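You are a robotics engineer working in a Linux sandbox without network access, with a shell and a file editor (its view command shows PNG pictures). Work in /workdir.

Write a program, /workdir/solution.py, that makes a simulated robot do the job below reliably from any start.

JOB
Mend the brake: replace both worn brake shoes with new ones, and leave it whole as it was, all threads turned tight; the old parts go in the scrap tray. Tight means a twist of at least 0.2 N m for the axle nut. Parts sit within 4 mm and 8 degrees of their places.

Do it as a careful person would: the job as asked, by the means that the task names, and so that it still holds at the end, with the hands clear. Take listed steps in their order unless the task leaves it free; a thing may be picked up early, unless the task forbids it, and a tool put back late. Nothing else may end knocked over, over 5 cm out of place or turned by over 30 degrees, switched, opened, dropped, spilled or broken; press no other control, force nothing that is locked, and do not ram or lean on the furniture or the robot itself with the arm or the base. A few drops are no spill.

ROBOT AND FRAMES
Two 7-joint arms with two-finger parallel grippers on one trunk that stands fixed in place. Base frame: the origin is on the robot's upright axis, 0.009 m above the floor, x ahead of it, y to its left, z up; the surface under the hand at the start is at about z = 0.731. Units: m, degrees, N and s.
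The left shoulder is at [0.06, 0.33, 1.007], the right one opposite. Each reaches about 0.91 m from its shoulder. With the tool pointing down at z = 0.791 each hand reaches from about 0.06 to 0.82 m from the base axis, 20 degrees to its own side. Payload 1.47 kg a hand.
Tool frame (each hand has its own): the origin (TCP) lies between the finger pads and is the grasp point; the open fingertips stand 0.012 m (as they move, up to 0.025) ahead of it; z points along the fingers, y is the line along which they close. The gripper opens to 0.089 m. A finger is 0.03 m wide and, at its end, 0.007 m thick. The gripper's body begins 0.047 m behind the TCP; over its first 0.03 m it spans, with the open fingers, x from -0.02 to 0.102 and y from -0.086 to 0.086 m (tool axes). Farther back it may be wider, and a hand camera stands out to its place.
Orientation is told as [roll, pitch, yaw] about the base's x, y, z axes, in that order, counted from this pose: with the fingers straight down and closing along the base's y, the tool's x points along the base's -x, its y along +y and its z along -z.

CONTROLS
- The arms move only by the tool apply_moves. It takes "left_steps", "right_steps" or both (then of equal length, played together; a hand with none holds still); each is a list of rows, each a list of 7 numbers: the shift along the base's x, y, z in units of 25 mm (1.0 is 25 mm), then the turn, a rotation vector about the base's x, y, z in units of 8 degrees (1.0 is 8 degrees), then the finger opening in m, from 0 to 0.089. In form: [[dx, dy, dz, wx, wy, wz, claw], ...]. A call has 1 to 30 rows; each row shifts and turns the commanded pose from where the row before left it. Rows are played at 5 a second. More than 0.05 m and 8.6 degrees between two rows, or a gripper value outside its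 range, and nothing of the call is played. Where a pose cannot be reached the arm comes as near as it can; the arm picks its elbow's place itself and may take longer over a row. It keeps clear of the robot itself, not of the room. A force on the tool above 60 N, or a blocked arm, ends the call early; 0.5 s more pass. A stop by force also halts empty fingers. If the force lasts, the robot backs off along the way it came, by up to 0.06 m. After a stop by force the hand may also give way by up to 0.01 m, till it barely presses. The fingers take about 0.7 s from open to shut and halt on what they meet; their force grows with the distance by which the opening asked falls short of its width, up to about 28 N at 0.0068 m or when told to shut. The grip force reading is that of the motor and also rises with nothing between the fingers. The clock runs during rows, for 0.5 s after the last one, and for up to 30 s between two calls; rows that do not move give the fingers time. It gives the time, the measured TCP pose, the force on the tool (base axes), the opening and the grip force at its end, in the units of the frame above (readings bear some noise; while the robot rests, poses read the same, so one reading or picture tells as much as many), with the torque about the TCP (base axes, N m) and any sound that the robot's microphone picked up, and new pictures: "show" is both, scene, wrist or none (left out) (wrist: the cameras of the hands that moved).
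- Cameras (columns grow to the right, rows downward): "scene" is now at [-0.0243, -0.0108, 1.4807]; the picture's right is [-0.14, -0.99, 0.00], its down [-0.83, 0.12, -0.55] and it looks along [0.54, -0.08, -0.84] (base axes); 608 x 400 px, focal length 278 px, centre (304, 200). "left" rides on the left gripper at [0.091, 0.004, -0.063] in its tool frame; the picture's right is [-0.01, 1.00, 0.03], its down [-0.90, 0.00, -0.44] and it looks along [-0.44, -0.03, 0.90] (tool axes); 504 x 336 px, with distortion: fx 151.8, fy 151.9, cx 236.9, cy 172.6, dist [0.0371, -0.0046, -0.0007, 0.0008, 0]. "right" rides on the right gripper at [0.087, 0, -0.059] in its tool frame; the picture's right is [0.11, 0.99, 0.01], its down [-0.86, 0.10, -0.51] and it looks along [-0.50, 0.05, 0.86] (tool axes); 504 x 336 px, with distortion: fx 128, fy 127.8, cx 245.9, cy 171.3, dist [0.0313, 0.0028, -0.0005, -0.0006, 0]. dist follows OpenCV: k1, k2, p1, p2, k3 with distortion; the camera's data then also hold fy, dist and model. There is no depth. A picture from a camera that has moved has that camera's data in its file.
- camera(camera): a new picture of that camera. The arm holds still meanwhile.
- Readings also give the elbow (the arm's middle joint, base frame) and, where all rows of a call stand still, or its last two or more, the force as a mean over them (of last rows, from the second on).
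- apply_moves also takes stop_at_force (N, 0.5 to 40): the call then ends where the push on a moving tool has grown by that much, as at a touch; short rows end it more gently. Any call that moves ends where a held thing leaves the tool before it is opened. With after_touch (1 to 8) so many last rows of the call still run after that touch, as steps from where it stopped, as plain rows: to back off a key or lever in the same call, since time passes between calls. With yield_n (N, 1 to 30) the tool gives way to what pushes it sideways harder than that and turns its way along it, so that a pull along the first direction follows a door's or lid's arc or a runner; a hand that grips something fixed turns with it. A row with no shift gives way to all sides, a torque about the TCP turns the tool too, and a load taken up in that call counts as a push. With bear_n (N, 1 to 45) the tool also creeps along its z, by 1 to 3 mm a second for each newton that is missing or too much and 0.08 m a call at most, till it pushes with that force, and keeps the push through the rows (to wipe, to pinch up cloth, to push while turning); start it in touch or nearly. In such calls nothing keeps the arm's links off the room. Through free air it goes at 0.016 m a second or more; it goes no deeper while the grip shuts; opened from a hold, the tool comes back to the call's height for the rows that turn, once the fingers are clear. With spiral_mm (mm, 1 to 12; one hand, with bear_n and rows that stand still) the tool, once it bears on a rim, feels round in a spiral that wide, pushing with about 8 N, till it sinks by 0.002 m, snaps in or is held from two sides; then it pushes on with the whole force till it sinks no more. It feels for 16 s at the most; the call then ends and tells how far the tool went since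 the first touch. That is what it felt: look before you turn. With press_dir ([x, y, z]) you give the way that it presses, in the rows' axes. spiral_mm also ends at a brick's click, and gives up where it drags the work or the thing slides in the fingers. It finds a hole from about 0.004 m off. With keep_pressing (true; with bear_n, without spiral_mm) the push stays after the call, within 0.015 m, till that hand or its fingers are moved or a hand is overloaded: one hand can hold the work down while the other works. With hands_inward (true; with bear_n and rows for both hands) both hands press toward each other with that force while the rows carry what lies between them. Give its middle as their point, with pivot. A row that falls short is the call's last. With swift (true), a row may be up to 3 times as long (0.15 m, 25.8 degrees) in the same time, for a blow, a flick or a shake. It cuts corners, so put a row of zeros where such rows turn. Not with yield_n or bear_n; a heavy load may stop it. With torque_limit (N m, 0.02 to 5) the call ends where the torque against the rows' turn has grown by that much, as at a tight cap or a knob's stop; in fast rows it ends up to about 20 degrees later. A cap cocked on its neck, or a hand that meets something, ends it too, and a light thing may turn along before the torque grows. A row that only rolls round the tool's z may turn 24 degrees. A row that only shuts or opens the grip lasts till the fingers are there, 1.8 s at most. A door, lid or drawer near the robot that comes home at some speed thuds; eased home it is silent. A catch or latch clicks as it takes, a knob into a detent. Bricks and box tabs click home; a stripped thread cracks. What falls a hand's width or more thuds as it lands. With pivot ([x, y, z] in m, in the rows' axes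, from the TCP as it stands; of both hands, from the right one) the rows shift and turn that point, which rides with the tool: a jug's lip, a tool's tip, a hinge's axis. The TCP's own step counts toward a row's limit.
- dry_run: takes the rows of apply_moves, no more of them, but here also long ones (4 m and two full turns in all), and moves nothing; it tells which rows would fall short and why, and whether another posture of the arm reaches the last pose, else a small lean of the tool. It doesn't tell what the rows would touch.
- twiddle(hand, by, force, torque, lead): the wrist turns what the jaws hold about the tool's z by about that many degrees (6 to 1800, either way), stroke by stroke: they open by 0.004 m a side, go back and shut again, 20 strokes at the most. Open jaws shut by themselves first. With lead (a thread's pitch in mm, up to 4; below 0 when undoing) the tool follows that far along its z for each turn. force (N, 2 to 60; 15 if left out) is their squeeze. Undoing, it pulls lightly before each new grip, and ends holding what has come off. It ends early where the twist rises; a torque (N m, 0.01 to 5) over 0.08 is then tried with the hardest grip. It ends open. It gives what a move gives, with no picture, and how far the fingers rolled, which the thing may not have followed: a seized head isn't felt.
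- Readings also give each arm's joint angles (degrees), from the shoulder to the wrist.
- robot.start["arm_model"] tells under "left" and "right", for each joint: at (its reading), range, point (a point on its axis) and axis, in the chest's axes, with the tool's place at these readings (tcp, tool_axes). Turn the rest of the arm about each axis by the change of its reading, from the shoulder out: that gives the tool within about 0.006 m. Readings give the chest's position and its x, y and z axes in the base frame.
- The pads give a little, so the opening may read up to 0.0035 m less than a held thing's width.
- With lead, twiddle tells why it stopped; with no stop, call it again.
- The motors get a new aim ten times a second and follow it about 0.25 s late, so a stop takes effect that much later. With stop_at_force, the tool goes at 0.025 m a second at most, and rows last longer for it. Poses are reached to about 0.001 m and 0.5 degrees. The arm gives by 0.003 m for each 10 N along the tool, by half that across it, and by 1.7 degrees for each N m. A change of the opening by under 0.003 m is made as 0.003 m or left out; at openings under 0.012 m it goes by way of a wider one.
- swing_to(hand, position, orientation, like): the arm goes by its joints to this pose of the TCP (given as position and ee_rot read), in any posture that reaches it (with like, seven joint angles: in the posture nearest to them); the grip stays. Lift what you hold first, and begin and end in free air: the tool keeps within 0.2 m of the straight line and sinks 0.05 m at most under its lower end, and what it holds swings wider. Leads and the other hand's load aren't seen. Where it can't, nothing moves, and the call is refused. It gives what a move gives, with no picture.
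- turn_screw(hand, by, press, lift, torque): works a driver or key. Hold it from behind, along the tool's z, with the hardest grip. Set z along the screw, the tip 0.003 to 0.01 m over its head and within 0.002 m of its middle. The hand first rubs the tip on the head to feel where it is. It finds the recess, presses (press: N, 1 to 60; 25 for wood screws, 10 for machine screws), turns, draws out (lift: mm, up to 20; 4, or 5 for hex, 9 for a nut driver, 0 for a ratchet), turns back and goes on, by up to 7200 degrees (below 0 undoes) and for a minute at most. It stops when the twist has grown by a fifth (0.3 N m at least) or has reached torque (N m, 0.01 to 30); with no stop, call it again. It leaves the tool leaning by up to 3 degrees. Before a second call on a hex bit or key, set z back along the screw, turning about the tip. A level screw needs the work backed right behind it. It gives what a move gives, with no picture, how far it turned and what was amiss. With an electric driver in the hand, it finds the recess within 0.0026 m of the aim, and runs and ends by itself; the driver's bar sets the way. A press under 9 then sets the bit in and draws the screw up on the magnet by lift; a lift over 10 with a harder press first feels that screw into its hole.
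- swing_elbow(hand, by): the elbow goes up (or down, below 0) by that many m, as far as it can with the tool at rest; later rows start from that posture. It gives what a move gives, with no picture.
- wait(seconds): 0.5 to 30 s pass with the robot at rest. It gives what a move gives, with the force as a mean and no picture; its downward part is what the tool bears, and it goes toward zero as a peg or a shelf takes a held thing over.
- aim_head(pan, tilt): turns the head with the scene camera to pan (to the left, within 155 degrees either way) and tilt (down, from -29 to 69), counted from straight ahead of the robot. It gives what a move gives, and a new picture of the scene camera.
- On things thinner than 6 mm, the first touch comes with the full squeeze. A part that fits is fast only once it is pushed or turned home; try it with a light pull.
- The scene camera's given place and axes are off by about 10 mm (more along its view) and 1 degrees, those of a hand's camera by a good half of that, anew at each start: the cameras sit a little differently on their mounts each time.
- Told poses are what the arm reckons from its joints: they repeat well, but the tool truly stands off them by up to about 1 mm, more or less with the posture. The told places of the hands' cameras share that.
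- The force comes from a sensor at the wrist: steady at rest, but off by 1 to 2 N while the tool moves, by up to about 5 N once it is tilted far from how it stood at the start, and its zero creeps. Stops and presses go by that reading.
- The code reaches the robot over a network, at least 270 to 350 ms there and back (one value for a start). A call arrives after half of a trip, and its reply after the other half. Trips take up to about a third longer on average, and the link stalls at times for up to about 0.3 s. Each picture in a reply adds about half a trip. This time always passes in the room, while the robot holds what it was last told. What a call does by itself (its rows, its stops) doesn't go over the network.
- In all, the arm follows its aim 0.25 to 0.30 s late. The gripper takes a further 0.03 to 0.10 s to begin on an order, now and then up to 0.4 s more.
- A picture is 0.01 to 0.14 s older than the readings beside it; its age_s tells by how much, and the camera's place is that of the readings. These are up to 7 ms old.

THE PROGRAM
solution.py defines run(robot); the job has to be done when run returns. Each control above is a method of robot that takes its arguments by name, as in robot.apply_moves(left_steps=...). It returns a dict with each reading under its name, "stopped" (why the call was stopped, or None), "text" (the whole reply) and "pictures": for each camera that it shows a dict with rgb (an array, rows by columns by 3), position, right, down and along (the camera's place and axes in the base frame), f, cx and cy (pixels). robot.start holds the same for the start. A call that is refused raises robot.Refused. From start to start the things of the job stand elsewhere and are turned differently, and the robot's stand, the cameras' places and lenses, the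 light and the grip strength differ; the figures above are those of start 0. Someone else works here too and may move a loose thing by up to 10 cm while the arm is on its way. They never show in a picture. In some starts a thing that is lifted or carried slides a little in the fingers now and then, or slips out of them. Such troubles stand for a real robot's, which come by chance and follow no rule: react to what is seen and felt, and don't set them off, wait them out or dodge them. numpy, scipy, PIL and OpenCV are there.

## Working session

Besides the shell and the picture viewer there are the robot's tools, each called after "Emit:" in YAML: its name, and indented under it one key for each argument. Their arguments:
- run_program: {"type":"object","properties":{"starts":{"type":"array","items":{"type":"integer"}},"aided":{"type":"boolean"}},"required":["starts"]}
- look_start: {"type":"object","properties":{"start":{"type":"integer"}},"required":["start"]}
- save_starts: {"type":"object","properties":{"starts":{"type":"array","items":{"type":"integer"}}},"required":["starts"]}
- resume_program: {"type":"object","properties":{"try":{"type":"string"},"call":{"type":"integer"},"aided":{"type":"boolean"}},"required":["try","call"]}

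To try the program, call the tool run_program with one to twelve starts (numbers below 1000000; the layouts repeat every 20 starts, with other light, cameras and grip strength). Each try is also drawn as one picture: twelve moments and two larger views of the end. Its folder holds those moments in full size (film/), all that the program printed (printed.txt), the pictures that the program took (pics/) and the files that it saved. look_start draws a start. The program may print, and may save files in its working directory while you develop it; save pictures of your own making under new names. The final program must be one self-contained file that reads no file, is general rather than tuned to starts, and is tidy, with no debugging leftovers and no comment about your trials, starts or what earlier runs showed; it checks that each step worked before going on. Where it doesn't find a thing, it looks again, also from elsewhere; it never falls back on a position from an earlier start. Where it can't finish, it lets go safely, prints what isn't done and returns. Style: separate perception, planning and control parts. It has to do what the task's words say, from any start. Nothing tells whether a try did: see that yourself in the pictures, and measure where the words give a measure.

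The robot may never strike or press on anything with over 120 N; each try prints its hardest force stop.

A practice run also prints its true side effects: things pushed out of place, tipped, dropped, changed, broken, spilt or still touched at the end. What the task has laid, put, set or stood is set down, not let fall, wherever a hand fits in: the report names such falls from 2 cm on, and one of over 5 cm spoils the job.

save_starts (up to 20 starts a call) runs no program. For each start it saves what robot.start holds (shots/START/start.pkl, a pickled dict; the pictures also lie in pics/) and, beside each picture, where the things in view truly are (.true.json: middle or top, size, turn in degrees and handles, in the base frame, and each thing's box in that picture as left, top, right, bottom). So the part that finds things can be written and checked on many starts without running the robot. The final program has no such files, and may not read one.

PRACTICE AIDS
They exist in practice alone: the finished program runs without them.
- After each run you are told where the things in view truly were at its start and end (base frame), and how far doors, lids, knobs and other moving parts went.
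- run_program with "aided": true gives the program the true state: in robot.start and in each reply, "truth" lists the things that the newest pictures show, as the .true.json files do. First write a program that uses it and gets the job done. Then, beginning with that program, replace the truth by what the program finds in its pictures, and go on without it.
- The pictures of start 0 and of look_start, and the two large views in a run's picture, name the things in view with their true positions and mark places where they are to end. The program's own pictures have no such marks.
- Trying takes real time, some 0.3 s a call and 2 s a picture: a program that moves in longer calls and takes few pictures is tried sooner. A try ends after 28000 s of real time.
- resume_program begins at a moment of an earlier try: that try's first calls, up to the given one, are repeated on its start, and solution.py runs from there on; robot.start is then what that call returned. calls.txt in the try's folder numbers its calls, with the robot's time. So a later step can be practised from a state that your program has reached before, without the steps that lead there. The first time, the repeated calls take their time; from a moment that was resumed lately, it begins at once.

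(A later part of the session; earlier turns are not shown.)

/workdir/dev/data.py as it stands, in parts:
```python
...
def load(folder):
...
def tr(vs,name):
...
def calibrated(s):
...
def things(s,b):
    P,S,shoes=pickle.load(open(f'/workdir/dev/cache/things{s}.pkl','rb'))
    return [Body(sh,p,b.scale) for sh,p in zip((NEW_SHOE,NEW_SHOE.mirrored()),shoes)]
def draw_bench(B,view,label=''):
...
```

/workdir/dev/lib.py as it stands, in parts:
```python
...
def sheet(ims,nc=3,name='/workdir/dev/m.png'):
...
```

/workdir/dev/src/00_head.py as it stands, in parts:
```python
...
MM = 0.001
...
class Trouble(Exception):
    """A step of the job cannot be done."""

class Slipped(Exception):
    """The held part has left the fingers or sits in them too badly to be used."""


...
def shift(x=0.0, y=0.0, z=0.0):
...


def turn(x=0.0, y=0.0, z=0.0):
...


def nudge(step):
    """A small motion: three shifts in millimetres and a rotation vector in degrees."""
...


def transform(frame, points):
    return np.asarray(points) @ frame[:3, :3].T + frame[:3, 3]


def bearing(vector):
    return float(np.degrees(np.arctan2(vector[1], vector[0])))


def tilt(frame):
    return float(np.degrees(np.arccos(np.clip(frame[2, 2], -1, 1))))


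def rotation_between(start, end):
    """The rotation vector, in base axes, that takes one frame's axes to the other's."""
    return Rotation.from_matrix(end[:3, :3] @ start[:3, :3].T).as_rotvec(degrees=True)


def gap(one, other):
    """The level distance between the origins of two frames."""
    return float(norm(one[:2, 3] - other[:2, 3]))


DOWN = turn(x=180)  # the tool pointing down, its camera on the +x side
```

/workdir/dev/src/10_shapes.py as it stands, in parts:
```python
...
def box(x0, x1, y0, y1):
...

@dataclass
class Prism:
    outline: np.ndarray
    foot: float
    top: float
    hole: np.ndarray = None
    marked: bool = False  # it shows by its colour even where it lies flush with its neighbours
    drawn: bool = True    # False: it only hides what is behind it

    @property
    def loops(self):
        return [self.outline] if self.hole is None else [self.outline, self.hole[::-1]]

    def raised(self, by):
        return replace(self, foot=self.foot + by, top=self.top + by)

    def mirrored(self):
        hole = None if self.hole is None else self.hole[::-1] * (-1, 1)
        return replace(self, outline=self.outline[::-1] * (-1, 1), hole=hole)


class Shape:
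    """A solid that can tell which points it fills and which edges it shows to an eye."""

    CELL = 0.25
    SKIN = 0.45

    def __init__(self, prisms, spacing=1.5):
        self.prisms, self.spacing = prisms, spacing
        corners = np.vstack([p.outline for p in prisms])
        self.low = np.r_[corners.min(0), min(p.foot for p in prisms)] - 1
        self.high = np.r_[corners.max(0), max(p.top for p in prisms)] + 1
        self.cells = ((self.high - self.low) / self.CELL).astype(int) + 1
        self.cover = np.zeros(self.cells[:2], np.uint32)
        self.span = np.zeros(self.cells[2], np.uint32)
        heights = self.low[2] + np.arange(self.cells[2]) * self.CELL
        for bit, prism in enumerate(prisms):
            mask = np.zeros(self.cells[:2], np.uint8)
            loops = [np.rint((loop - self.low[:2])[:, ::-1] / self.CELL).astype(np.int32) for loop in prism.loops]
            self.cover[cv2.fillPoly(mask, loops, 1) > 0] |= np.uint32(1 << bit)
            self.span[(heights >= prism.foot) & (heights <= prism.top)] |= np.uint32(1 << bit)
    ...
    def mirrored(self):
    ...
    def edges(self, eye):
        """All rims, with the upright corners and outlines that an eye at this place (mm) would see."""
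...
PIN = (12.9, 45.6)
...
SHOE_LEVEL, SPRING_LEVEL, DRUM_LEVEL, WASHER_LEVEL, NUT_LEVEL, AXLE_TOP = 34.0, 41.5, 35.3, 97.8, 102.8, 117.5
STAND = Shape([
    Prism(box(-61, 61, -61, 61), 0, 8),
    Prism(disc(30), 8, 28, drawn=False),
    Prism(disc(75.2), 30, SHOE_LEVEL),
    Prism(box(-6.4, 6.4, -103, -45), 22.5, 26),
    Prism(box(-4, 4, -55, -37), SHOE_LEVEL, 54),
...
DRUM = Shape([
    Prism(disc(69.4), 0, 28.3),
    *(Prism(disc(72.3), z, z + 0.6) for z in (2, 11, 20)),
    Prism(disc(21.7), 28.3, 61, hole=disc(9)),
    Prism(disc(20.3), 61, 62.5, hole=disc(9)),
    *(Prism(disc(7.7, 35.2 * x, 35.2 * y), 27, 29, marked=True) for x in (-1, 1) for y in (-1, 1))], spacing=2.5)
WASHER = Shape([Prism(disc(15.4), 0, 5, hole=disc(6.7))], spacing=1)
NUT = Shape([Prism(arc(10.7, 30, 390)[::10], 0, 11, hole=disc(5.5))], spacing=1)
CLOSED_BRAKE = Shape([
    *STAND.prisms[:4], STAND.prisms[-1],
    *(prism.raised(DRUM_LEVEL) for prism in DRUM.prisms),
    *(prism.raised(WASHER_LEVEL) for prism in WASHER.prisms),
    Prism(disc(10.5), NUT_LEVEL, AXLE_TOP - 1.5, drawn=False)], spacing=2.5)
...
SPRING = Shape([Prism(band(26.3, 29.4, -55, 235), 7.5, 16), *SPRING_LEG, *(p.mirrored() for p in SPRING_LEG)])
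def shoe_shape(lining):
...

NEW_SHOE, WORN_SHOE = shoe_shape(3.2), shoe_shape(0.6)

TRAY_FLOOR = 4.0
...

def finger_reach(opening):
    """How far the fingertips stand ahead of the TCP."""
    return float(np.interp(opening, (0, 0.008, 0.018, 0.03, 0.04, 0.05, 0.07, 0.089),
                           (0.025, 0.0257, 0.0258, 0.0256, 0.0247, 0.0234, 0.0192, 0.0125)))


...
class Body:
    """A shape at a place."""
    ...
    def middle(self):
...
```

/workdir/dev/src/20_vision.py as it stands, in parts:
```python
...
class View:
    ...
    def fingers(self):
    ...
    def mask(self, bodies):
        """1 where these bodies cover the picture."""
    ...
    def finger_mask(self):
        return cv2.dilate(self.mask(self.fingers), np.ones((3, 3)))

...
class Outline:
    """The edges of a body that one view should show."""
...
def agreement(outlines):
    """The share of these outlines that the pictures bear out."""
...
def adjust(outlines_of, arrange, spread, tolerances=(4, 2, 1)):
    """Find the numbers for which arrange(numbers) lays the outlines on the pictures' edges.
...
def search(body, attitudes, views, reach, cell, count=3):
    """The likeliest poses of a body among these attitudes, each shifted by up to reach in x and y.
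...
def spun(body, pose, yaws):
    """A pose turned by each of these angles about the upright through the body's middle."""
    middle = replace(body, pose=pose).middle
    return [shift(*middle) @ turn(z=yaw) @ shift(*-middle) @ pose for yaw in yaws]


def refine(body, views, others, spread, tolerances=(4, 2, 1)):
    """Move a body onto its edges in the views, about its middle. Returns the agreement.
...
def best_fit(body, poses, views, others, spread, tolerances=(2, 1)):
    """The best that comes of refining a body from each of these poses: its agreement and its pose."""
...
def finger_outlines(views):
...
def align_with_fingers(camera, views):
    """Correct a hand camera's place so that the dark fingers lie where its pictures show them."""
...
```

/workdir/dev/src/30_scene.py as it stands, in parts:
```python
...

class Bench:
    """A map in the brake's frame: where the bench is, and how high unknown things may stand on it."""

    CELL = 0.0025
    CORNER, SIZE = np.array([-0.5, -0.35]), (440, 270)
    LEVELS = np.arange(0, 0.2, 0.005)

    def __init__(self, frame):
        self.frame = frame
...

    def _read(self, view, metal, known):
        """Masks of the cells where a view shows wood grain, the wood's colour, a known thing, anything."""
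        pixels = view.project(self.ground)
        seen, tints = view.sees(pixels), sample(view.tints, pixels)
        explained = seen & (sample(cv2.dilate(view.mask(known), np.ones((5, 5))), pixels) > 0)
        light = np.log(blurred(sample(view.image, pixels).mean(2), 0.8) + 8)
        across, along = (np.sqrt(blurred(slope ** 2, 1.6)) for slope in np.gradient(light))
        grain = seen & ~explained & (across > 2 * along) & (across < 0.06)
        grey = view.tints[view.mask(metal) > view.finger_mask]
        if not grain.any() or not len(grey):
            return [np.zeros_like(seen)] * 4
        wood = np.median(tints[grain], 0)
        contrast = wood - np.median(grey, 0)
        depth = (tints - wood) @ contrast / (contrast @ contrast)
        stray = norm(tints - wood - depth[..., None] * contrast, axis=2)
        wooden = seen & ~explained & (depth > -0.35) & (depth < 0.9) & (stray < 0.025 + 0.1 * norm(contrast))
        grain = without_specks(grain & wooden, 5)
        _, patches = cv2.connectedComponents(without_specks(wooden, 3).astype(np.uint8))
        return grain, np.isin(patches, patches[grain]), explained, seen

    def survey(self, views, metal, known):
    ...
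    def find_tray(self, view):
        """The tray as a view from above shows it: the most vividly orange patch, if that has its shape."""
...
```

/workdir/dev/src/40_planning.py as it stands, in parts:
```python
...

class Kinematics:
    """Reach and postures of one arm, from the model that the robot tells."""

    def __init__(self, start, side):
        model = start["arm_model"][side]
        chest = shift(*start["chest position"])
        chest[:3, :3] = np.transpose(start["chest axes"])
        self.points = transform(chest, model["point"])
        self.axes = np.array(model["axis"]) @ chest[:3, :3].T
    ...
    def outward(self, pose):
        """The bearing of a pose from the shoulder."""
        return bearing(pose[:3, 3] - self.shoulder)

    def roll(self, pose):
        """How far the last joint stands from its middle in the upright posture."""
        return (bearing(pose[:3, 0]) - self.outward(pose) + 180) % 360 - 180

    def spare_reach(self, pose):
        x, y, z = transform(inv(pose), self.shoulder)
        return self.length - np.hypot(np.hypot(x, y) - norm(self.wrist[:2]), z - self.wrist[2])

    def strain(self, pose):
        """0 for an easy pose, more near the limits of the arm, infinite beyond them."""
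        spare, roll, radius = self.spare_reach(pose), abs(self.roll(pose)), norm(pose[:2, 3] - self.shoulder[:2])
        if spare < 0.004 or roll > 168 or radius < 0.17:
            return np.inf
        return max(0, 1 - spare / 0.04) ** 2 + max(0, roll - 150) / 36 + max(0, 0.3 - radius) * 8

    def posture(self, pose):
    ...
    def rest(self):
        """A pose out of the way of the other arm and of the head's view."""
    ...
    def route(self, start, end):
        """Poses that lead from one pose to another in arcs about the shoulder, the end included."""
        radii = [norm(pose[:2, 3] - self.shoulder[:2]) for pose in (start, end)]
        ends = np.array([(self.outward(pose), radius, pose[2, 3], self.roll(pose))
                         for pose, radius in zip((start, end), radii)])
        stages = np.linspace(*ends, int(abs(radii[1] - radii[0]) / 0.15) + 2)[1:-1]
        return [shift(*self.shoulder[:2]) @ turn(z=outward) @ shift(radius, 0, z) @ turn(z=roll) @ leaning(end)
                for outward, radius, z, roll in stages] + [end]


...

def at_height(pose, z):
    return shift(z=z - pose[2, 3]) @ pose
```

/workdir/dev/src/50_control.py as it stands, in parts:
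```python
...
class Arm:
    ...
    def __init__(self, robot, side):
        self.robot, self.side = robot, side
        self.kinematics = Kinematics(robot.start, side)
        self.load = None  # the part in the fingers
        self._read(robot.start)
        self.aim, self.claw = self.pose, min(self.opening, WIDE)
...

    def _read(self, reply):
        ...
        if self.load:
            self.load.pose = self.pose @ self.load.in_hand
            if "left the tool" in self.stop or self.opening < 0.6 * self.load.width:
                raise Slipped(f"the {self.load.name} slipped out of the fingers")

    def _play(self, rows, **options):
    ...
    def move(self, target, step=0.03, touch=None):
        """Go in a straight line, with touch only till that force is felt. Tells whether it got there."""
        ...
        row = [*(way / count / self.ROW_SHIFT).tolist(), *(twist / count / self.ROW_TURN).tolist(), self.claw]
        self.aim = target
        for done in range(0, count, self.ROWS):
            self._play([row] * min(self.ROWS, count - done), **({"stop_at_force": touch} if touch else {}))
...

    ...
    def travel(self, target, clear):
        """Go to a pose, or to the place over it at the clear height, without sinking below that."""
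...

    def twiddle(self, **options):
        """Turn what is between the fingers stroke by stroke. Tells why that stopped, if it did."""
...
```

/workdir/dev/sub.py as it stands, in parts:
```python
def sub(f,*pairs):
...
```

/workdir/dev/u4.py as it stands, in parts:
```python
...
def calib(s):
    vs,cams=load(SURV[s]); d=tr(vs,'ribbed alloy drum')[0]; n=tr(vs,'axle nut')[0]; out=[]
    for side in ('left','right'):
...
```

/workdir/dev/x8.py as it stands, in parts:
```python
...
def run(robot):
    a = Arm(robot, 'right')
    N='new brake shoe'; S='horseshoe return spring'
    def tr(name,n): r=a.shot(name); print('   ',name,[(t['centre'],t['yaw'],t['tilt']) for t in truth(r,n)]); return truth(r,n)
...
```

View /workdir/dev/m.png

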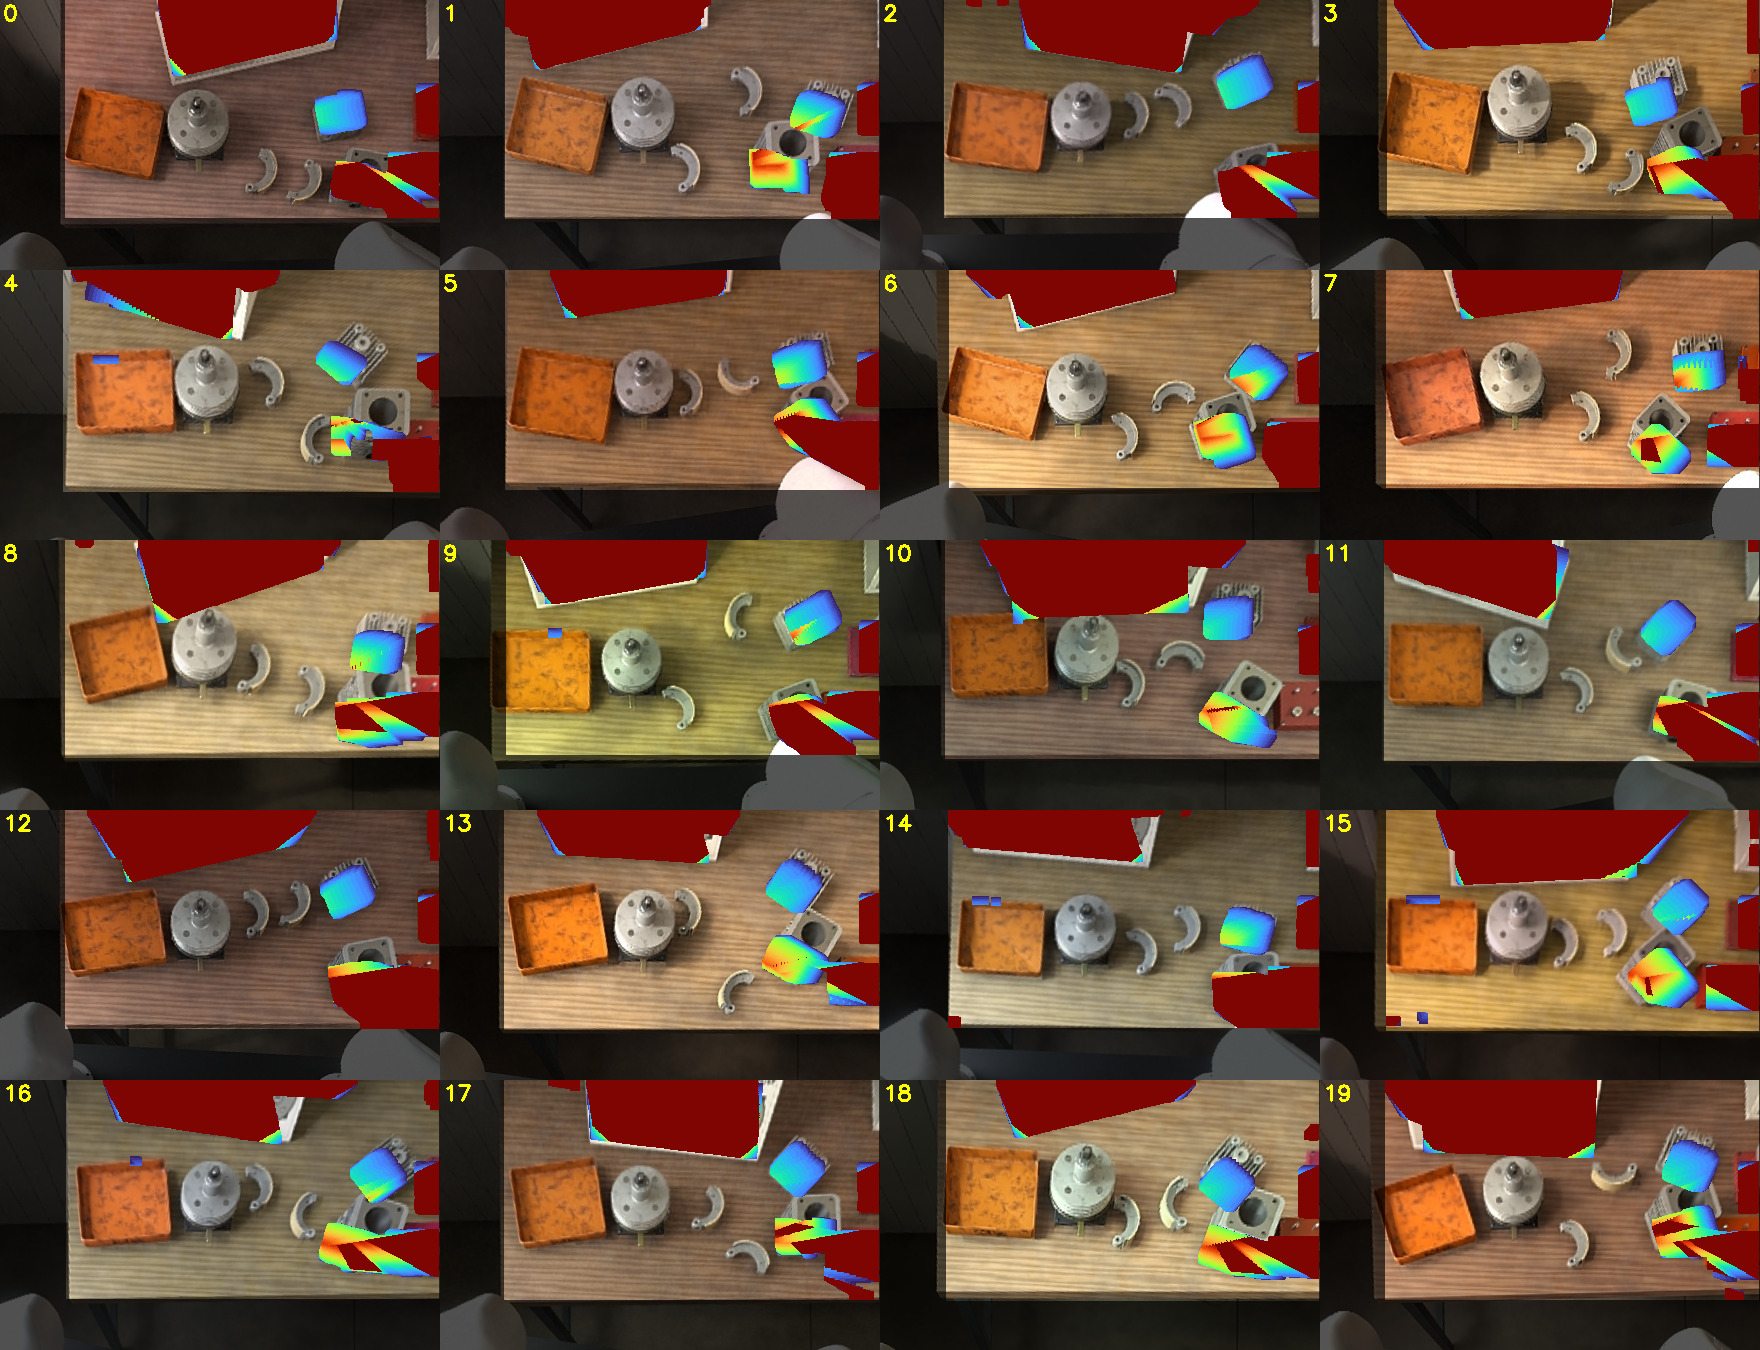

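```bash
cd /workdir/dev && python - <<'E'
from sub import sub
sub('00_head.py','''class Slipped(Exception):
    """The held part has left the fingers or sits in them too badly to be used."""''','''class Setback(Exception):
    """A part has slipped, was missed or is not where it was; the step can be tried again."""''',
"""def transform(frame, points):
    return np.asarray(points) @ frame[:3, :3].T + frame[:3, 3]


def bearing(vector):
    return float(np.degrees(np.arctan2(vector[1], vector[0])))
""","""def transform(frame, points):
    if frame.ndim > 2:
        return points @ np.swapaxes(frame[:, :3, :3], 1, 2) + frame[:, None, :3, 3]
    return np.asarray(points) @ frame[:3, :3].T + frame[:3, 3]


def bearing(vector):
    return np.degrees(np.arctan2(vector[..., 1], vector[..., 0]))


def about(point, motion):
    return shift(*point) @ motion @ shift(*-np.asarray(point))


def at_height(pose, z):
    pose = pose.copy()
    pose[..., 2, 3] = z
    return pose
""")
sub('10_shapes.py',"""

def finger_reach(opening):""","""
PALM = Shape([Prism(box(-21, 21, -55, 55), -60, -47)])


def finger_reach(opening):""")
sub('20_vision.py',"cv2.dilate(self.mask(self.fingers), np.ones((3, 3)))","cv2.dilate(self.mask(self.fingers and [*self.fingers, Body(PALM, self.tool)]), np.ones((3, 3)))",
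"[shift(*middle) @ turn(z=yaw) @ shift(*-middle) @ pose for yaw in yaws]","[about(middle, turn(z=yaw)) @ pose for yaw in yaws]")
sub('40_planning.py',"bearing(pose[:3, 3] - self.shoulder)","bearing(pose[..., :3, 3] - self.shoulder)",
"(bearing(pose[:3, 0]) - self.outward(pose) + 180)","(bearing(pose[..., :3, 0]) - self.outward(pose) + 180)",
"x, y, z = transform(inv(pose), self.shoulder)","x, y, z, _ = (inv(pose) @ np.r_[self.shoulder, 1]).T",
"""        spare, roll, radius = self.spare_reach(pose), abs(self.roll(pose)), norm(pose[:2, 3] - self.shoulder[:2])
        if spare < 0.004 or roll > 168 or radius < 0.17:
            return np.inf
        return max(0, 1 - spare / 0.04) ** 2 + max(0, roll - 150) / 36 + max(0, 0.3 - radius) * 8
""","""        return (squeeze(self.spare_reach(pose), 0.004, 0.04) + squeeze(180 - abs(self.roll(pose)), 12, 35)
                + squeeze(self.radius(pose), 0.2, 0.34))

    def within_reach(self, pose):
        \"\"\"The pose, shifted toward or away from the shoulder as far as it takes to be reached with ease.\"\"\"
        step = transform(turn(z=self.outward(pose)), (0.01, 0, 0))
        while self.spare_reach(pose) < 0.02 and self.radius(pose) > 0.3:
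            pose = shift(*-step) @ pose
        return shift(*step * max(0, 0.24 - self.radius(pose)) / 0.01) @ pose
""","""    def roll(self, pose):""","""    def radius(self, pose):
        return norm(pose[..., :2, 3] - self.shoulder[:2], axis=-1)

    def roll(self, pose):""",
"""        radii = [norm(pose[:2, 3] - self.shoulder[:2]) for pose in (start, end)]
        ends = np.array([(self.outward(pose), radius, pose[2, 3], self.roll(pose))
                         for pose, radius in zip((start, end), radii)])
        stages = np.linspace(*ends, int(abs(radii[1] - radii[0]) / 0.15) + 2)[1:-1]
""","""        ends = [(self.outward(pose), self.radius(pose), pose[2, 3], self.roll(pose)) for pose in (start, end)]
        stages = np.linspace(*ends, int(abs(self.radius(end) - self.radius(start)) / 0.15) + 2)[1:-1]
""","class Kinematics:",'''def squeeze(margin, least, ample):
    """The cost of a margin: 0 if it is ample, growing to 1 at the least that will do, infinite below that."""
    return np.where(margin < least, np.inf, np.clip((ample - margin) / (ample - least), 0, 1) ** 2)


class Kinematics:''',
"""def at_height(pose, z):
    return shift(z=z - pose[2, 3]) @ pose
""",'''@dataclass
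class Grip:
    tool: np.ndarray  # the tool's pose in the part's frame
    width: float
    opening: float
    cost: float = 0.0
    fitting: bool = True  # the part can be put on the brake, or taken off it, in this grip

    @cached_property
    def hand(self):
        """Points on the underside of the open hand and its camera, in the part's frame."""
        half, tips = self.opening / 2 / MM, finger_reach(self.width) / MM
        tiers = [(-15, 15, half + 7, tips), (-15, 15, half + 13, tips - 12), (-18, 18, half + 28, tips - 32),
                 (-18, 18, half + 42, tips - 48), (-20, 110, 40, -45)]
        return transform(self.tool, MM * np.array([
            (x, y, z) for back, front, side, z in tiers
            for x in np.linspace(back, front, (front - back) // 15 + 1) for y in np.linspace(-side, side, 5)]))


def pinch(part, place, heading, width, play, lean=0, **remarks):
    """A grip with the fingertips' lowest edge or corner at a place (mm) of the part's drawing."""
    width *= part.scale * MM
    corner = shift(-0.005) @ turn(y=-lean) @ shift(0.015) if lean else np.eye(4)
    tips = shift(*np.array(place) * part.scale * MM) @ turn(z=heading) @ corner
    return Grip(tips @ shift(z=finger_reach(width)) @ DOWN, width, width + play * MM, **remarks)


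def grips(part):
    """The ways to take a part."""
    if part.shape is NUT:
        return [pinch(part, (0, 0, 2), heading, 19, 20) for heading in range(30, 360, 60)]
    if part.shape is WASHER:
        return [pinch(part, (0, 0, 1), heading, 31.8, 15) for heading in range(0, 360, 30)]
    if part.shape is DRUM:
        return [pinch(part, (0, 0, 40), heading, 43.4, 20) for heading in range(0, 360, 30)]
    if part.shape is SPRING:
        return [pinch(part, (0, 0, 10), heading, 58.8, 12) for heading in (90, 270)]
    worn = part.shape in WORN_SHOES
    radius, width, play, lean = (56.7, 4.3, 12, 35) if worn else (58, 7.5, 15, 0)
    return [pinch(part, (part.side * radius * np.cos(np.radians(angle)), radius * np.sin(np.radians(angle)), 16),
                  90 + part.side * angle + reverse, width, play, lean,
                  cost=(angle / 40) ** 2, fitting=abs(angle) <= 12 and not reverse)
            for angle in range(-48, 37, 12) for reverse in (0, 180)]


@dataclass
class Move:
    cost: float
    arm: "Arm"
    grip: Grip
    goal: np.ndarray
    stopover: bool = False  # the part is only set down here, to be taken anew


class Planner:
    """Chooses the arm, the grip and the place for each move of a part."""

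    SWUNG_OUT = 17  # a shoe goes on its pin turned outward, so that the hand clears the axle

    def __init__(self, scene, arms):
        self.scene, self.arms = scene, arms

    def strain(self, arm, tools):
        return arm.kinematics.strain(tools) + arm.kinematics.strain(at_height(tools, self.scene.cruise))

    def _effort(self, arm, grip, poses, room):
        crowding = 2 * squeeze(room.beside(transform(poses, grip.hand)), 0.002, 0.02)
        on_brake = self.scene.on_brake(poses)
        return self.strain(arm, poses @ grip.tool) + np.where(on_brake, 0 if grip.fitting else np.inf, crowding)

    def _best(self, part, goals, costs, room):
        """The cheapest move of a part to one of these goals; its cost is infinite if there is none."""
        held = [(arm, arm.hold, 0) for arm in self.arms if arm.load is part]
        free = [(arm, grip, grip.cost + self._effort(arm, grip, part.pose[None], room)[0])
                for arm in self.arms for grip in grips(part)]
        moves = [Move(np.inf, None, None, None)]
        for arm, grip, cost in held or free:
            if np.isfinite(cost) and len(goals):
                total = cost + costs + self._effort(arm, grip, goals, room)
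                moves.append(Move(total.min(), arm, grip, goals[total.argmin()]))
        return min(moves, key=lambda move: move.cost)

    def _spots(self, part, surface, extent, yaws, room):
        """Free places for a part on a level surface, with their costs."""
        lying = shift(*-part.shape.middle[:2] * part.scale) @ part.lying
        heading = bearing((inv(surface) @ part.pose)[:3, 0])
        places = np.array([surface @ shift(x, y) for x in np.arange(*extent[:2], 0.01)
                           for y in np.arange(*extent[2:], 0.01)])
        poses = np.concatenate([places @ turn(z=heading + yaw) @ lying for yaw in yaws])
        costs = squeeze(room.beside(transform(poses, part.footprint)), 0.006, 0.03)
        return poses[np.isfinite(costs)], costs[np.isfinite(costs)]

    def _bench_spots(self, part, yaws, room):
        poses, costs = self._spots(part, self.scene.frame, (-0.32, 0.35, -0.25, 0.06), yaws, room)
        middles = transform(poses, part.shape.middle[None] * part.scale)[:, 0]
        radius = part.shape.radius * part.scale
        costs += 2 * squeeze(self.scene.bench.inside(middles), 0.035, radius + 0.03)
        costs += norm(middles - self.scene.frame[:3, 3], axis=1)
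        for shoe in self.scene.new_shoes:
            if shoe is not part and not self.scene.on_brake(shoe.pose):
                costs += squeeze(norm(middles - shoe.middle, axis=1) - radius, 0.04, 0.1)
        return poses[np.isfinite(costs)], costs[np.isfinite(costs)]

    def parking(self, part):
        """A move to a free place on the bench that leaves the best place for the drum free."""
        drum, reserved = self.scene.drum, []
        if part is not drum and self.scene.on_brake(drum.pose):
            reserved = [replace(drum, pose=self.parking(drum).goal)]
        room = self.scene.room(part, reserved)
        yaws = range(0, 360, 45) if part.period == 360 else [0]
        poses, costs = self._bench_spots(part, yaws, room)
        turned = 1 - poses[:, :3, 0] @ part.pose[:3, 0]
        return self._checked(part, self._best(part, poses, costs + turned, room))

    def scrapping(self, part):
        room = self.scene.room(part, floor=TRAY_FLOOR * MM)
        floor = self.scene.tray.pose @ shift(z=TRAY_FLOOR * MM)
        poses, costs = self._spots(part, floor, (-0.06, 0.061, -0.04, 0.041), range(0, 360, 15), room)
        lengthwise = abs(poses[:, :3, 1] @ floor[:3, 0])
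        along = transform(inv(floor) @ poses, part.shape.middle[None])[:, 0, 0]
        costs += 2 * lengthwise + squeeze(abs(along), 0, 0.05) * 4
        return self._checked(part, self._best(part, poses, costs, room))

    def landing(self, part):
        """The pose in which a part is put on the brake."""
        pin = np.array([part.side * PIN[0], PIN[1], 0]) * part.scale * MM
        return self.scene.seat(part) @ about(pin, turn(z=part.side * self.SWUNG_OUT))

    def fitting(self, part):
        """A move onto the brake or, if that is much easier, to a place from which there is one."""
        room = self.scene.room(part)
        yaws = [0] if part.shape is DRUM else range(0, 360, part.period)
        goals = np.array([self.landing(part) @ turn(z=yaw) for yaw in yaws])
        direct = self._best(part, goals, 0, room)
        if direct.cost < 1:
            return direct
        poses, costs = self._bench_spots(part, range(0, 360, 30) if part.period == 360 else [0], room)
        onward = np.min([grip.cost + self._effort(arm, grip, goals, room).min() + self._effort(arm, grip, poses, room)
                         for arm in self.arms for grip in grips(part) if grip.fitting], 0)
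        stopover = replace(self._best(part, poses, costs + onward + 0.8, room), stopover=True)
        return self._checked(part, min(direct, stopover, key=lambda move: move.cost))

    @staticmethod
    def _checked(part, move):
        if not np.isfinite(move.cost):
            raise Trouble(f"no hand has the reach and the room to move the {part.name}")
        return move

    def shutting(self, shoe):
        """The arm, and the tool's poses before and after, that push a swung-out shoe against the cam."""
        options = []
        for arm, heading, lean in itertools.product(self.arms, (90, 270), (0, 20, -20)):
            way = [pose @ pinch(shoe, (shoe.side * radius, 0, 6), heading, 0, 0).tool @ about((0, 0, 0.025), turn(y=lean))
                   for pose, radius in ((shoe.pose, 84), (self.scene.seat(shoe), 64))]
            options.append((self.strain(arm, np.array(way)).sum() + abs(lean) / 20 + (heading == 270) / 2 + arm.resting / 4,
                            arm, way))
        cost, arm, way = min(options, key=lambda option: option[0])
        if not np.isfinite(cost):
            raise Trouble(f"no hand reaches round the {shoe.name}")
        return arm, *way
''')
sub('10_shapes.py',"NEW_SHOE, WORN_SHOE = shoe_shape(3.2), shoe_shape(0.6)\n","""NEW_SHOES, WORN_SHOES = ((shape, shape.mirrored()) for shape in (shoe_shape(3.2), shoe_shape(0.6)))
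""")
sub('50_control.py',"        self.load = None  # the part in the fingers\n","        self.load, self.hold = None, None  # the part in the fingers, and the grip on it\n        self.resting = False\n",
"""            self.load.pose = self.pose @ self.load.in_hand
            if "left the tool" in self.stop or self.opening < 0.6 * self.load.width:
                raise Slipped(f"the {self.load.name} slipped out of the fingers")
""","""            self.load.pose = self.pose @ inv(self.hold.tool)
            if "left the tool" in self.stop or self.opening < self.hold.width - 0.005:
                part, self.load = self.load, None
                raise Setback(f"the {part.name} slipped out of the fingers")
""","        self.aim = target\n        self._read(reply)","        self.aim, self.resting = target, False\n        self._read(reply)",
"    def twiddle(self","""    def retire(self, clear):
        if not self.resting:
            self.travel(self.kinematics.rest(), clear)
            self.resting = True

    def take(self, part, grip):
        self.grip(0)
        if abs(self.opening - grip.width) > 0.005:
            raise Setback(f"the fingers did not close on the {part.name}")
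        self.load, self.hold = part, grip

    def release(self):
        self.load = None
        self.grip(min(self.hold.opening, self.hold.width + 0.011))

    def twiddle(self""")
E
cat >> src/30_scene.py <<'E'
class Room:
    """Tells how far points are, sideways, from anything that reaches up to them."""

    def __init__(self, bench, bodies, floor):
        self.bench = bench
        heights = bench.heights
        for body in bodies:
            for prism in body.shape.prisms:
                loops = [bench.cells(transform(body.placing, np.insert(loop, 2, prism.top, 1))) for loop in prism.loops]
                corners = [np.rint(cells).astype(np.int32) for cells, _ in loops]
                heights = np.maximum(heights, cv2.fillPoly(np.zeros_like(heights), corners, loops[0][1].max()))
        self.distances = bench.CELL * np.array([
            cv2.distanceTransform(np.uint8(heights <= max(level - 0.005, floor + MM)), cv2.DIST_L2, 5) - 1
            for level in bench.LEVELS])

    def beside(self, points):
        """The least distance for each row of points."""
        cells, heights = self.bench.cells(points)
        cells = np.clip(np.rint(cells).astype(int), 0, np.array(self.bench.SIZE) - 1)
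        levels = np.searchsorted(self.bench.LEVELS[1:], heights)
        return self.distances[levels, cells[..., 1], cells[..., 0]].min(-1)


@dataclass(eq=False)
class Part(Body):
    """A loose part of the brake."""
    name: str = ""
    level: float = 0.0  # the height of its foot in the brake (mm)
    entry: float = 0.0  # the height of its foot where it meets its pin, its holes or the axle (mm)
    period: int = 360   # it looks the same after this turn
    side: int = 0       # of a shoe: 1 for the right seat, -1 for the left
    lying: np.ndarray = field(default_factory=lambda: np.eye(4))  # how it rests on a level surface

    @property
    def footprint(self):
        points = self.shape.rims[:, 0] * (1, 1, 0)
        _, sparse = np.unique(np.rint(points / 8), axis=0, return_index=True)
        return points[sparse] * self.scale * MM


SEEN = 0.3                                # the agreement from which a thing counts as found
LEVEL_SPREAD = (3, 3, 0.2, 0.1, 0.1, 5)   # how a thing that lies flat may be off


def spot_brake(view):
    """The closed brake in a picture of the head camera, roughly, or None."""
    eye, along = view.pose[:3, 3], view.pose[:3, 2]
    brake = Body(CLOSED_BRAKE, shift(*eye + along * (BENCH_HEIGHT - eye[2]) / along[2]) @ turn(z=-90), 0.965)
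    poses = search(brake, spun(brake, brake.pose, range(-40, 41, 10)), [view], 0.38, 0.003)
    score, brake.pose = best_fit(brake, poses, [view], [], LEVEL_SPREAD)
    return brake if score > 0.8 * SEEN else None


def calibrate(camera, views, brake, first):
    """Correct a hand camera's place, together with the place and the size of the closed brake."""
    align_with_fingers(camera, views)
    if first:
        poses = [search(brake, spun(brake, shift(z=rise) @ brake.pose, range(-15, 16, 5)), views[:3], 0.059, 0.002, 1)[0]
                 for rise in (-0.016, -0.008, 0, 0.008, 0.016)]
        _, brake.pose = best_fit(brake, poses, views, [], (4, 4, 6, 0.001, 0.001, 3), (4, 2))
        brake.pose = shift(*brake.pose[:3, 3]) @ turn(z=bearing(brake.pose[:3, 0]))
    pose, scale, correction = brake.pose, brake.scale, camera.correction

    def arrange(numbers):
        camera.correction = correction @ nudge(numbers[:6])
        brake.pose, brake.scale = pose @ nudge([*numbers[6:9], 0, 0, numbers[9]]), scale + numbers[10]

    def outlines():
        return [Outline(view, brake) for view in views]

    spread = (3, 3, 5, 2, 0.03) if first else (1, 1, 0.5, 0.2, 0.001)
    adjust(lambda: outlines() + finger_outlines(views), arrange, (3, 3, 4, 0.7, 0.7, 0.7, *spread), (3, 1.5, 1))
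    if agreement(outlines()) < SEEN:
        raise Trouble(f"the {camera.name} hand's camera does not show the brake clearly")


class Scene:
    """What is known of the brake, its parts, the tray and the bench."""

    def __init__(self, brake):
        self.frame, self.scale = brake.pose, brake.scale
        self.cruise = self.frame[2, 3] + CRUISE
        self.bench = Bench(self.frame)
        self.stand = Body(STAND, self.frame, self.scale)
        self.tray = None
        self.nut = self._seated(NUT, "axle nut", NUT_LEVEL, AXLE_TOP, period=60)
        self.washer = self._seated(WASHER, "washer", WASHER_LEVEL, AXLE_TOP, period=30)
        self.drum = self._seated(DRUM, "drum", DRUM_LEVEL, AXLE_TOP, period=90)
        self.spring = self._seated(SPRING, "return spring", SPRING_LEVEL, SPRING_LEVEL + 7.5,
                                   lying=shift(z=-4.4 * MM * self.scale) @ turn(x=-6.5))
        self.worn_shoes = self.shoes(WORN_SHOES, "worn")
        self.new_shoes = []

    def _seated(self, shape, name, level, entry, **traits):
        part = Part(shape, None, self.scale, name, level, entry, **traits)
        return replace(part, pose=self.seat(part))

    def shoes(self, shapes, age):
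        return [self._seated(shape, f"{age} {name} shoe", SHOE_LEVEL, SHOE_LEVEL + 20, side=side)
                for shape, name, side in zip(shapes, ("right", "left"), (1, -1))]

    @property
    def parts(self):
        return [self.nut, self.washer, self.drum, self.spring, *self.worn_shoes, *self.new_shoes]

    @property
    def bodies(self):
        return [body for body in (self.stand, self.tray, *self.parts) if body]

    def seat(self, part):
        return self.stand.pose @ shift(z=part.level * MM * self.scale)

    def on_brake(self, poses):
        place = (inv(self.frame) @ poses)[..., :3, 3]
        return (norm(place[..., :2], axis=-1) < 0.03) & (place[..., 2] > 0.02)

    def room(self, moving, reserved=(), floor=0.0):
        return Room(self.bench, [body for body in (*self.bodies, *reserved) if body is not moving], floor)

    def find_nut(self, views):
        """How the nut sits on the axle."""
        poses = [self.seat(self.nut) @ shift(z=0.002) @ turn(z=yaw) for yaw in range(0, 60, 10)]
        score, self.nut.pose = best_fit(self.nut, poses, views, self.bodies, (0.2, 0.2, 2, 0.1, 0.1, 8))
        return score > SEEN

    def candidates(self, part, views, centre, reach, count):
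        """The likeliest poses of a part that lies on the bench about a point, with their agreements."""
        pose = shift(*centre[:2], self.frame[2, 3]) @ shift(*-part.shape.middle[:2]) @ part.lying
        cell = np.clip(part.shape.radius / 15, 0.0012, 0.0025)
        poses = search(part, spun(part, pose, np.arange(0, part.period, 7.5)), views, reach, cell, count)
        return [best_fit(part, [pose], views, self.bodies, LEVEL_SPREAD) for pose in poses]

    def find_new_shoes(self, views):
        """The likeliest pair of a right and a left shoe on the bench."""
        shoes = self.shoes(NEW_SHOES, "new")
        found = [[(score, replace(shoe, pose=pose))
                  for score, pose in self.candidates(shoe, views, transform(self.frame, (0.15, 0, 0)), 0.3, 5)]
                 for shoe in shoes]
        pairs = [(one + other, [right, left]) for (one, right), (other, left) in itertools.product(*found)
                 if min(one, other) > SEEN and norm(right.middle - left.middle) > 0.035]
        _, self.new_shoes = max(pairs, key=lambda pair: pair[0], default=(0, []))
        return bool(self.new_shoes)

    def confirm(self, part, view):
        """Correct a part's pose by a close view. Tells whether it is where it was thought to be."""
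        score, pose = best_fit(part, [part.pose], [view], self.bodies, (2, 2, 0.2, 0.1, 0.1, 4), (4, 2, 1))
        found = score > SEEN and norm(replace(part, pose=pose).middle - part.middle) < 0.006
        if found:
            part.pose = pose
        return found

    def follow(self, part, view):
        """Correct the pose of a part in the fingers."""
        score, part.pose = best_fit(part, [part.pose], [view], self.bodies, (1.5, 1.5, 1, 2, 2, 2), (4, 2, 1))
        return score > SEEN

    def sight_stand(self, view):
        """Take the stand's place as this arm in this posture sees it."""
        self.stand.pose = self.frame
        refine(self.stand, [view], self.bodies, (0.7, 0.7, 0.1, 0.01, 0.01, 0.2), (2, 1))


E
python - <<'E'
from sub import sub
sub('30_scene.py',"    def _read(self, view, metal, known):",'''    def inside(self, points):
        """How far these points lie from the bench's edges."""
        distances = cv2.distanceTransform(np.uint8(self.top), cv2.DIST_L2, 5) * self.CELL
        columns, rows = np.clip(np.rint(self.cells(points)[0]).astype(int), 0, np.array(self.SIZE) - 1).T
        return distances[rows, columns]

    def _read(self, view, metal, known):''',"class Bench:","""BENCH_HEIGHT = 0.735  # a first guess; the hand cameras measure it
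CRUISE = 0.17         # the TCP's height over the bench at which a hand passes over all that stands on it


class Bench:""")
sub('/workdir/dev/data.py',"(NEW_SHOE,NEW_SHOE.mirrored())","NEW_SHOES")
E
cat > v7.py <<'E'
# dry planning of the whole job on the surveyed layouts
from data import *
import types
ims=[]
def fake_arms(s):
    st=pickle.load(open(f'/workdir/shots/{s}/start.pkl','rb'))
    return [types.SimpleNamespace(side=k,kinematics=Kinematics(st,k),load=None,resting=False) for k in ('left','right')]
for s in range(int(sys.argv[1]),20,2):
    vs,b=calibrated(s); t=time.time(); S=Scene(b); M=[v for v in vs if v.tag=='map']
    ok=S.find_nut(vs[3:7]); n=tr(vs,'axle nut')[0]
    S.tray=S.bench.find_tray(vs[1]); S.find_new_shoes(M); S.bench.survey(vs[1:],[b],S.bodies)
    print(s,'nut',ok,(S.nut.middle-n['centre'])*1000,'%.1f'%((bearing(S.nut.pose[:3,0])-n['yaw']+30)%60-30),[round(gap(a.pose,c.pose)*1000) for a,c in zip(S.new_shoes,things(s,b))],'%.1fs'%(time.time()-t))
    P=Planner(S,fake_arms(s)); im=draw_bench(S.bench,vs[0],str(s))[::-1].copy(); out=[]; t=time.time()
    def do(part,m):
        out.append('%s:%s%.1f%s'%(part.name[:6],m.arm.side[0],m.cost,'*'*m.stopover)); part.pose=m.goal
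        if not S.on_brake(m.goal):
            for c in S.bench.cells(transform(m.goal,part.footprint))[0]: cv2.circle(im,tuple(map(int,c)),1,(0,255,0) if not m.stopover else (255,0,255),-1)
    try:
        for p in S.parts[:4]: do(p,P.parking(p))
        for p in S.worn_shoes: do(p,P.scrapping(p))
        for p in S.new_shoes+S.parts[3::-1]:
            for i in range(3):
                m=P.fitting(p); do(p,m)
                if not m.stopover: break
            if p.side: out.append('shut:'+P.shutting(p)[0].side[0]); p.pose=S.seat(p)
    except Trouble as e: out.append(str(e))
    print('   ',*out,'%.1fs'%(time.time()-t)); ims.append(im[::-1])
sheet(ims,2,f'/tmp/m{sys.argv[1]}.png')
E
cat > par.sh <<'E'
export OMP_NUM_THREADS=1; python $1 0 > /tmp/a0 2>&1 & python $1 1 > /tmp/a1 2>&1; wait; cat /tmp/a0 /tmp/a1
python -c "
import cv2,numpy as np
try: cv2.imwrite('/workdir/dev/m.png',np.hstack([cv2.imread(f'/tmp/m{i}.png') for i in (0,1)]))
except Exception: pass"
E
bash par.sh v7.py
```

```text
0 nut True [0.19 0.73 0.51] -0.4 [0, 0] 13.0s
    axle n:l0.1 washer:l0.1 drum:r0.4 return:r0.3 worn r:l0.1 worn l:l0.2 new ri:r2.5* new ri:l0.1 shut:l new le:l0.0 shut:l return:r0.0 drum:r0.0 washer:l0.0 axle n:l0.0 1.5s
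2 nut True [-0.03 -0.21  0.01] -1.5 [0, 0] 12.9s
    axle n:l0.1 washer:l0.2 drum:l0.3 return:r0.5 worn r:l0.3 worn l:l0.3 new ri:r1.1* new ri:l0.0 shut:l new le:l0.2 shut:l return:r0.0 drum:l0.0 washer:l0.0 axle n:l0.0 1.6s
4 nut True [ 0.15  0.25 -0.28] 0.4 [0, 0] 14.3s
    axle n:l0.2 washer:l0.2 drum:l0.4 return:l0.2 worn r:l0.1 worn l:l0.1 new ri:l0.0 shut:l new le:r1.0* new le:l0.0 shut:l return:l0.0 drum:l0.0 washer:l0.0 axle n:l0.0 2.3s
6 nut True [ 0.55  0.46 -0.  ] -1.0 [0, 1] 13.6s
    axle n:l0.1 washer:r0.2 drum:r1.8 return:r0.6 worn r:l0.1 worn l:l0.1 new ri:r0.0 shut:l new le:l0.0 shut:l return:r0.0 drum:r0.0 washer:r0.0 axle n:l0.0 1.2s
8 nut True [0.05 0.6  0.57] -0.7 [0, 0] 13.1s
    axle n:l0.1 washer:l0.2 drum:l1.0 return:l0.5 worn r:l0.3 worn l:l0.2 new ri:r2.9* new ri:r1.3 shut:r new le:r1.0* new le:l0.1 shut:l return:l0.0 drum:l0.0 washer:l0.0 axle n:l0.0 2.9s
10 nut True [-0.65 -0.85  0.09] -1.0 [0, 1] 13.2s
    axle n:l0.2 washer:r0.2 drum:l1.0 return:l0.3 worn r:l0.1 worn l:l0.1 new ri:r0.0 shut:r new le:r1.0* new le:l0.0 shut:l return:l0.0 drum:l0.0 washer:r0.0 axle n:l0.0 2.3s
12 nut True [ 0.87 -0.37  0.67] 1.5 [0, 0] 12.9s
    axle n:l0.1 washer:l0.2 drum:l0.2 return:r0.2 worn r:l0.3 worn l:l0.2 new ri:r0.1 shut:l new le:l0.0 shut:l return:r0.0 drum:l0.0 washer:l0.0 axle n:l0.0 1.4s
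14 nut True [-0.21 -0.62  1.49] 0.1 [0, 1] 13.3s
    axle n:l0.1 washer:r0.1 drum:l1.0 return:r0.3 worn r:l0.2 worn l:l0.2 new ri:r0.3 shut:l new le:l0.0 shut:l return:r0.0 drum:l0.0 washer:r0.0 axle n:l0.0 1.2s
16 nut True [0.4  0.44 0.25] -0.5 [0, 181] 12.5s
    axle n:r0.1 washer:l0.2 drum:l0.3 return:l0.3 worn r:l0.1 worn l:l0.2 new ri:r1.1* new ri:r0.0 shut:l new le:r1.0* new le:r0.0 shut:l return:l0.0 drum:l0.0 washer:l0.0 axle n:r0.0 2.4s
18 nut True [-0.05  0.06  0.03] -0.3 [0, 1] 12.7s
    axle n:l0.5 washer:l0.5 drum:l1.8 return:l0.5 worn r:l0.2 worn l:l0.2 new ri:r1.2 shut:r new le:r1.1* new le:l0.1 shut:l return:l0.2 drum:l0.3 washer:l0.3 axle n:l0.3 2.5s
1 nut True [ 0.26 -0.15  0.47] -0.0 [0, 0] 12.4s
    axle n:r0.1 washer:r0.2 drum:l2.0 return:l0.4 worn r:l0.1 worn l:l0.1 new ri:r0.0 shut:l new le:l0.0 shut:l return:l0.0 drum:l0.0 washer:r0.0 axle n:r0.0 1.2s
3 nut True [-0.21 -0.6   0.88] 1.3 [0, 0] 12.9s
    axle n:r0.1 washer:l0.1 drum:r1.1 return:l0.8 worn r:l0.1 worn l:l0.1 new ri:r1.4* new ri:l0.0 shut:l new le:l0.0 shut:l return:l0.0 drum:r0.0 washer:l0.0 axle n:r0.0 1.7s
5 nut True [0.52 0.19 0.59] 1.6 [0, 0] 13.9s
    axle n:l0.1 washer:l0.2 drum:l0.3 return:r0.4 worn r:l0.2 worn l:l0.2 new ri:r0.0 shut:l new le:l0.0 shut:l return:r0.0 drum:l0.0 washer:l0.0 axle n:l0.0 1.5s
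7 nut True [-0.45 -0.18 -0.13] 0.3 [0, 0] 13.7s
    axle n:l0.1 washer:r0.2 drum:l1.6 return:l0.7 worn r:l0.1 worn l:l0.1 new ri:r0.0 shut:l new le:l0.0 shut:l return:l0.0 drum:l0.0 washer:r0.0 axle n:l0.0 1.2s
9 nut True [0.41 0.47 0.41] 0.7 [1, 0] 13.3s
    axle n:l0.1 washer:l0.1 drum:l0.4 return:l0.5 worn r:l0.0 worn l:r0.0 new ri:r0.1 shut:l new le:l0.0 shut:l return:l0.0 drum:l0.0 washer:l0.0 axle n:l0.0 1.2s
11 nut True [ 0.01 -0.37  0.36] 1.1 [0, 1] 13.2s
    axle n:l0.2 washer:l0.2 drum:l1.2 return:l0.2 worn r:l0.0 worn l:l0.0 new ri:r0.1 shut:r new le:r0.7 shut:l return:l0.0 drum:l0.0 washer:l0.0 axle n:l0.0 1.2s
13 nut True [-0.02 -0.46  0.01] 0.0 [0, 0] 12.8s
    axle n:l0.1 washer:l0.1 drum:r0.5 return:l0.2 worn r:l0.3 worn l:l0.3 new ri:r0.0 shut:l new le:r1.0* new le:l0.0 shut:l return:l0.0 drum:r0.0 washer:l0.0 axle n:l0.0 2.3s
15 nut True [-0.17 -0.16  1.19] 1.0 [0, 0] 13.1s
    axle n:l0.1 washer:l0.2 drum:r0.6 return:l0.2 worn r:l0.1 worn l:l0.1 new ri:r0.3 shut:r new le:r0.9* new le:r0.0 shut:l return:l0.0 drum:r0.0 washer:l0.0 axle n:l0.0 1.7s
17 nut True [-0.53  0.26  0.14] -2.1 [0, 0] 13.2s
    axle n:r0.1 washer:l0.2 drum:l0.4 return:r0.2 worn r:l0.5 worn l:l0.4 new ri:l0.0 shut:l new le:r0.0 shut:l return:r0.0 drum:l0.0 washer:l0.0 axle n:r0.0 1.2s
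19 nut True [0.04 0.57 0.17] 0.5 [0, 0] 13.1s
    axle n:l0.1 washer:l0.1 drum:r1.2 return:l0.2 worn r:l0.2 worn l:l0.3 new ri:r0.1 shut:l new le:l0.1 shut:l return:l0.0 drum:r0.0 washer:l0.0 axle n:l0.0 1.2s
```

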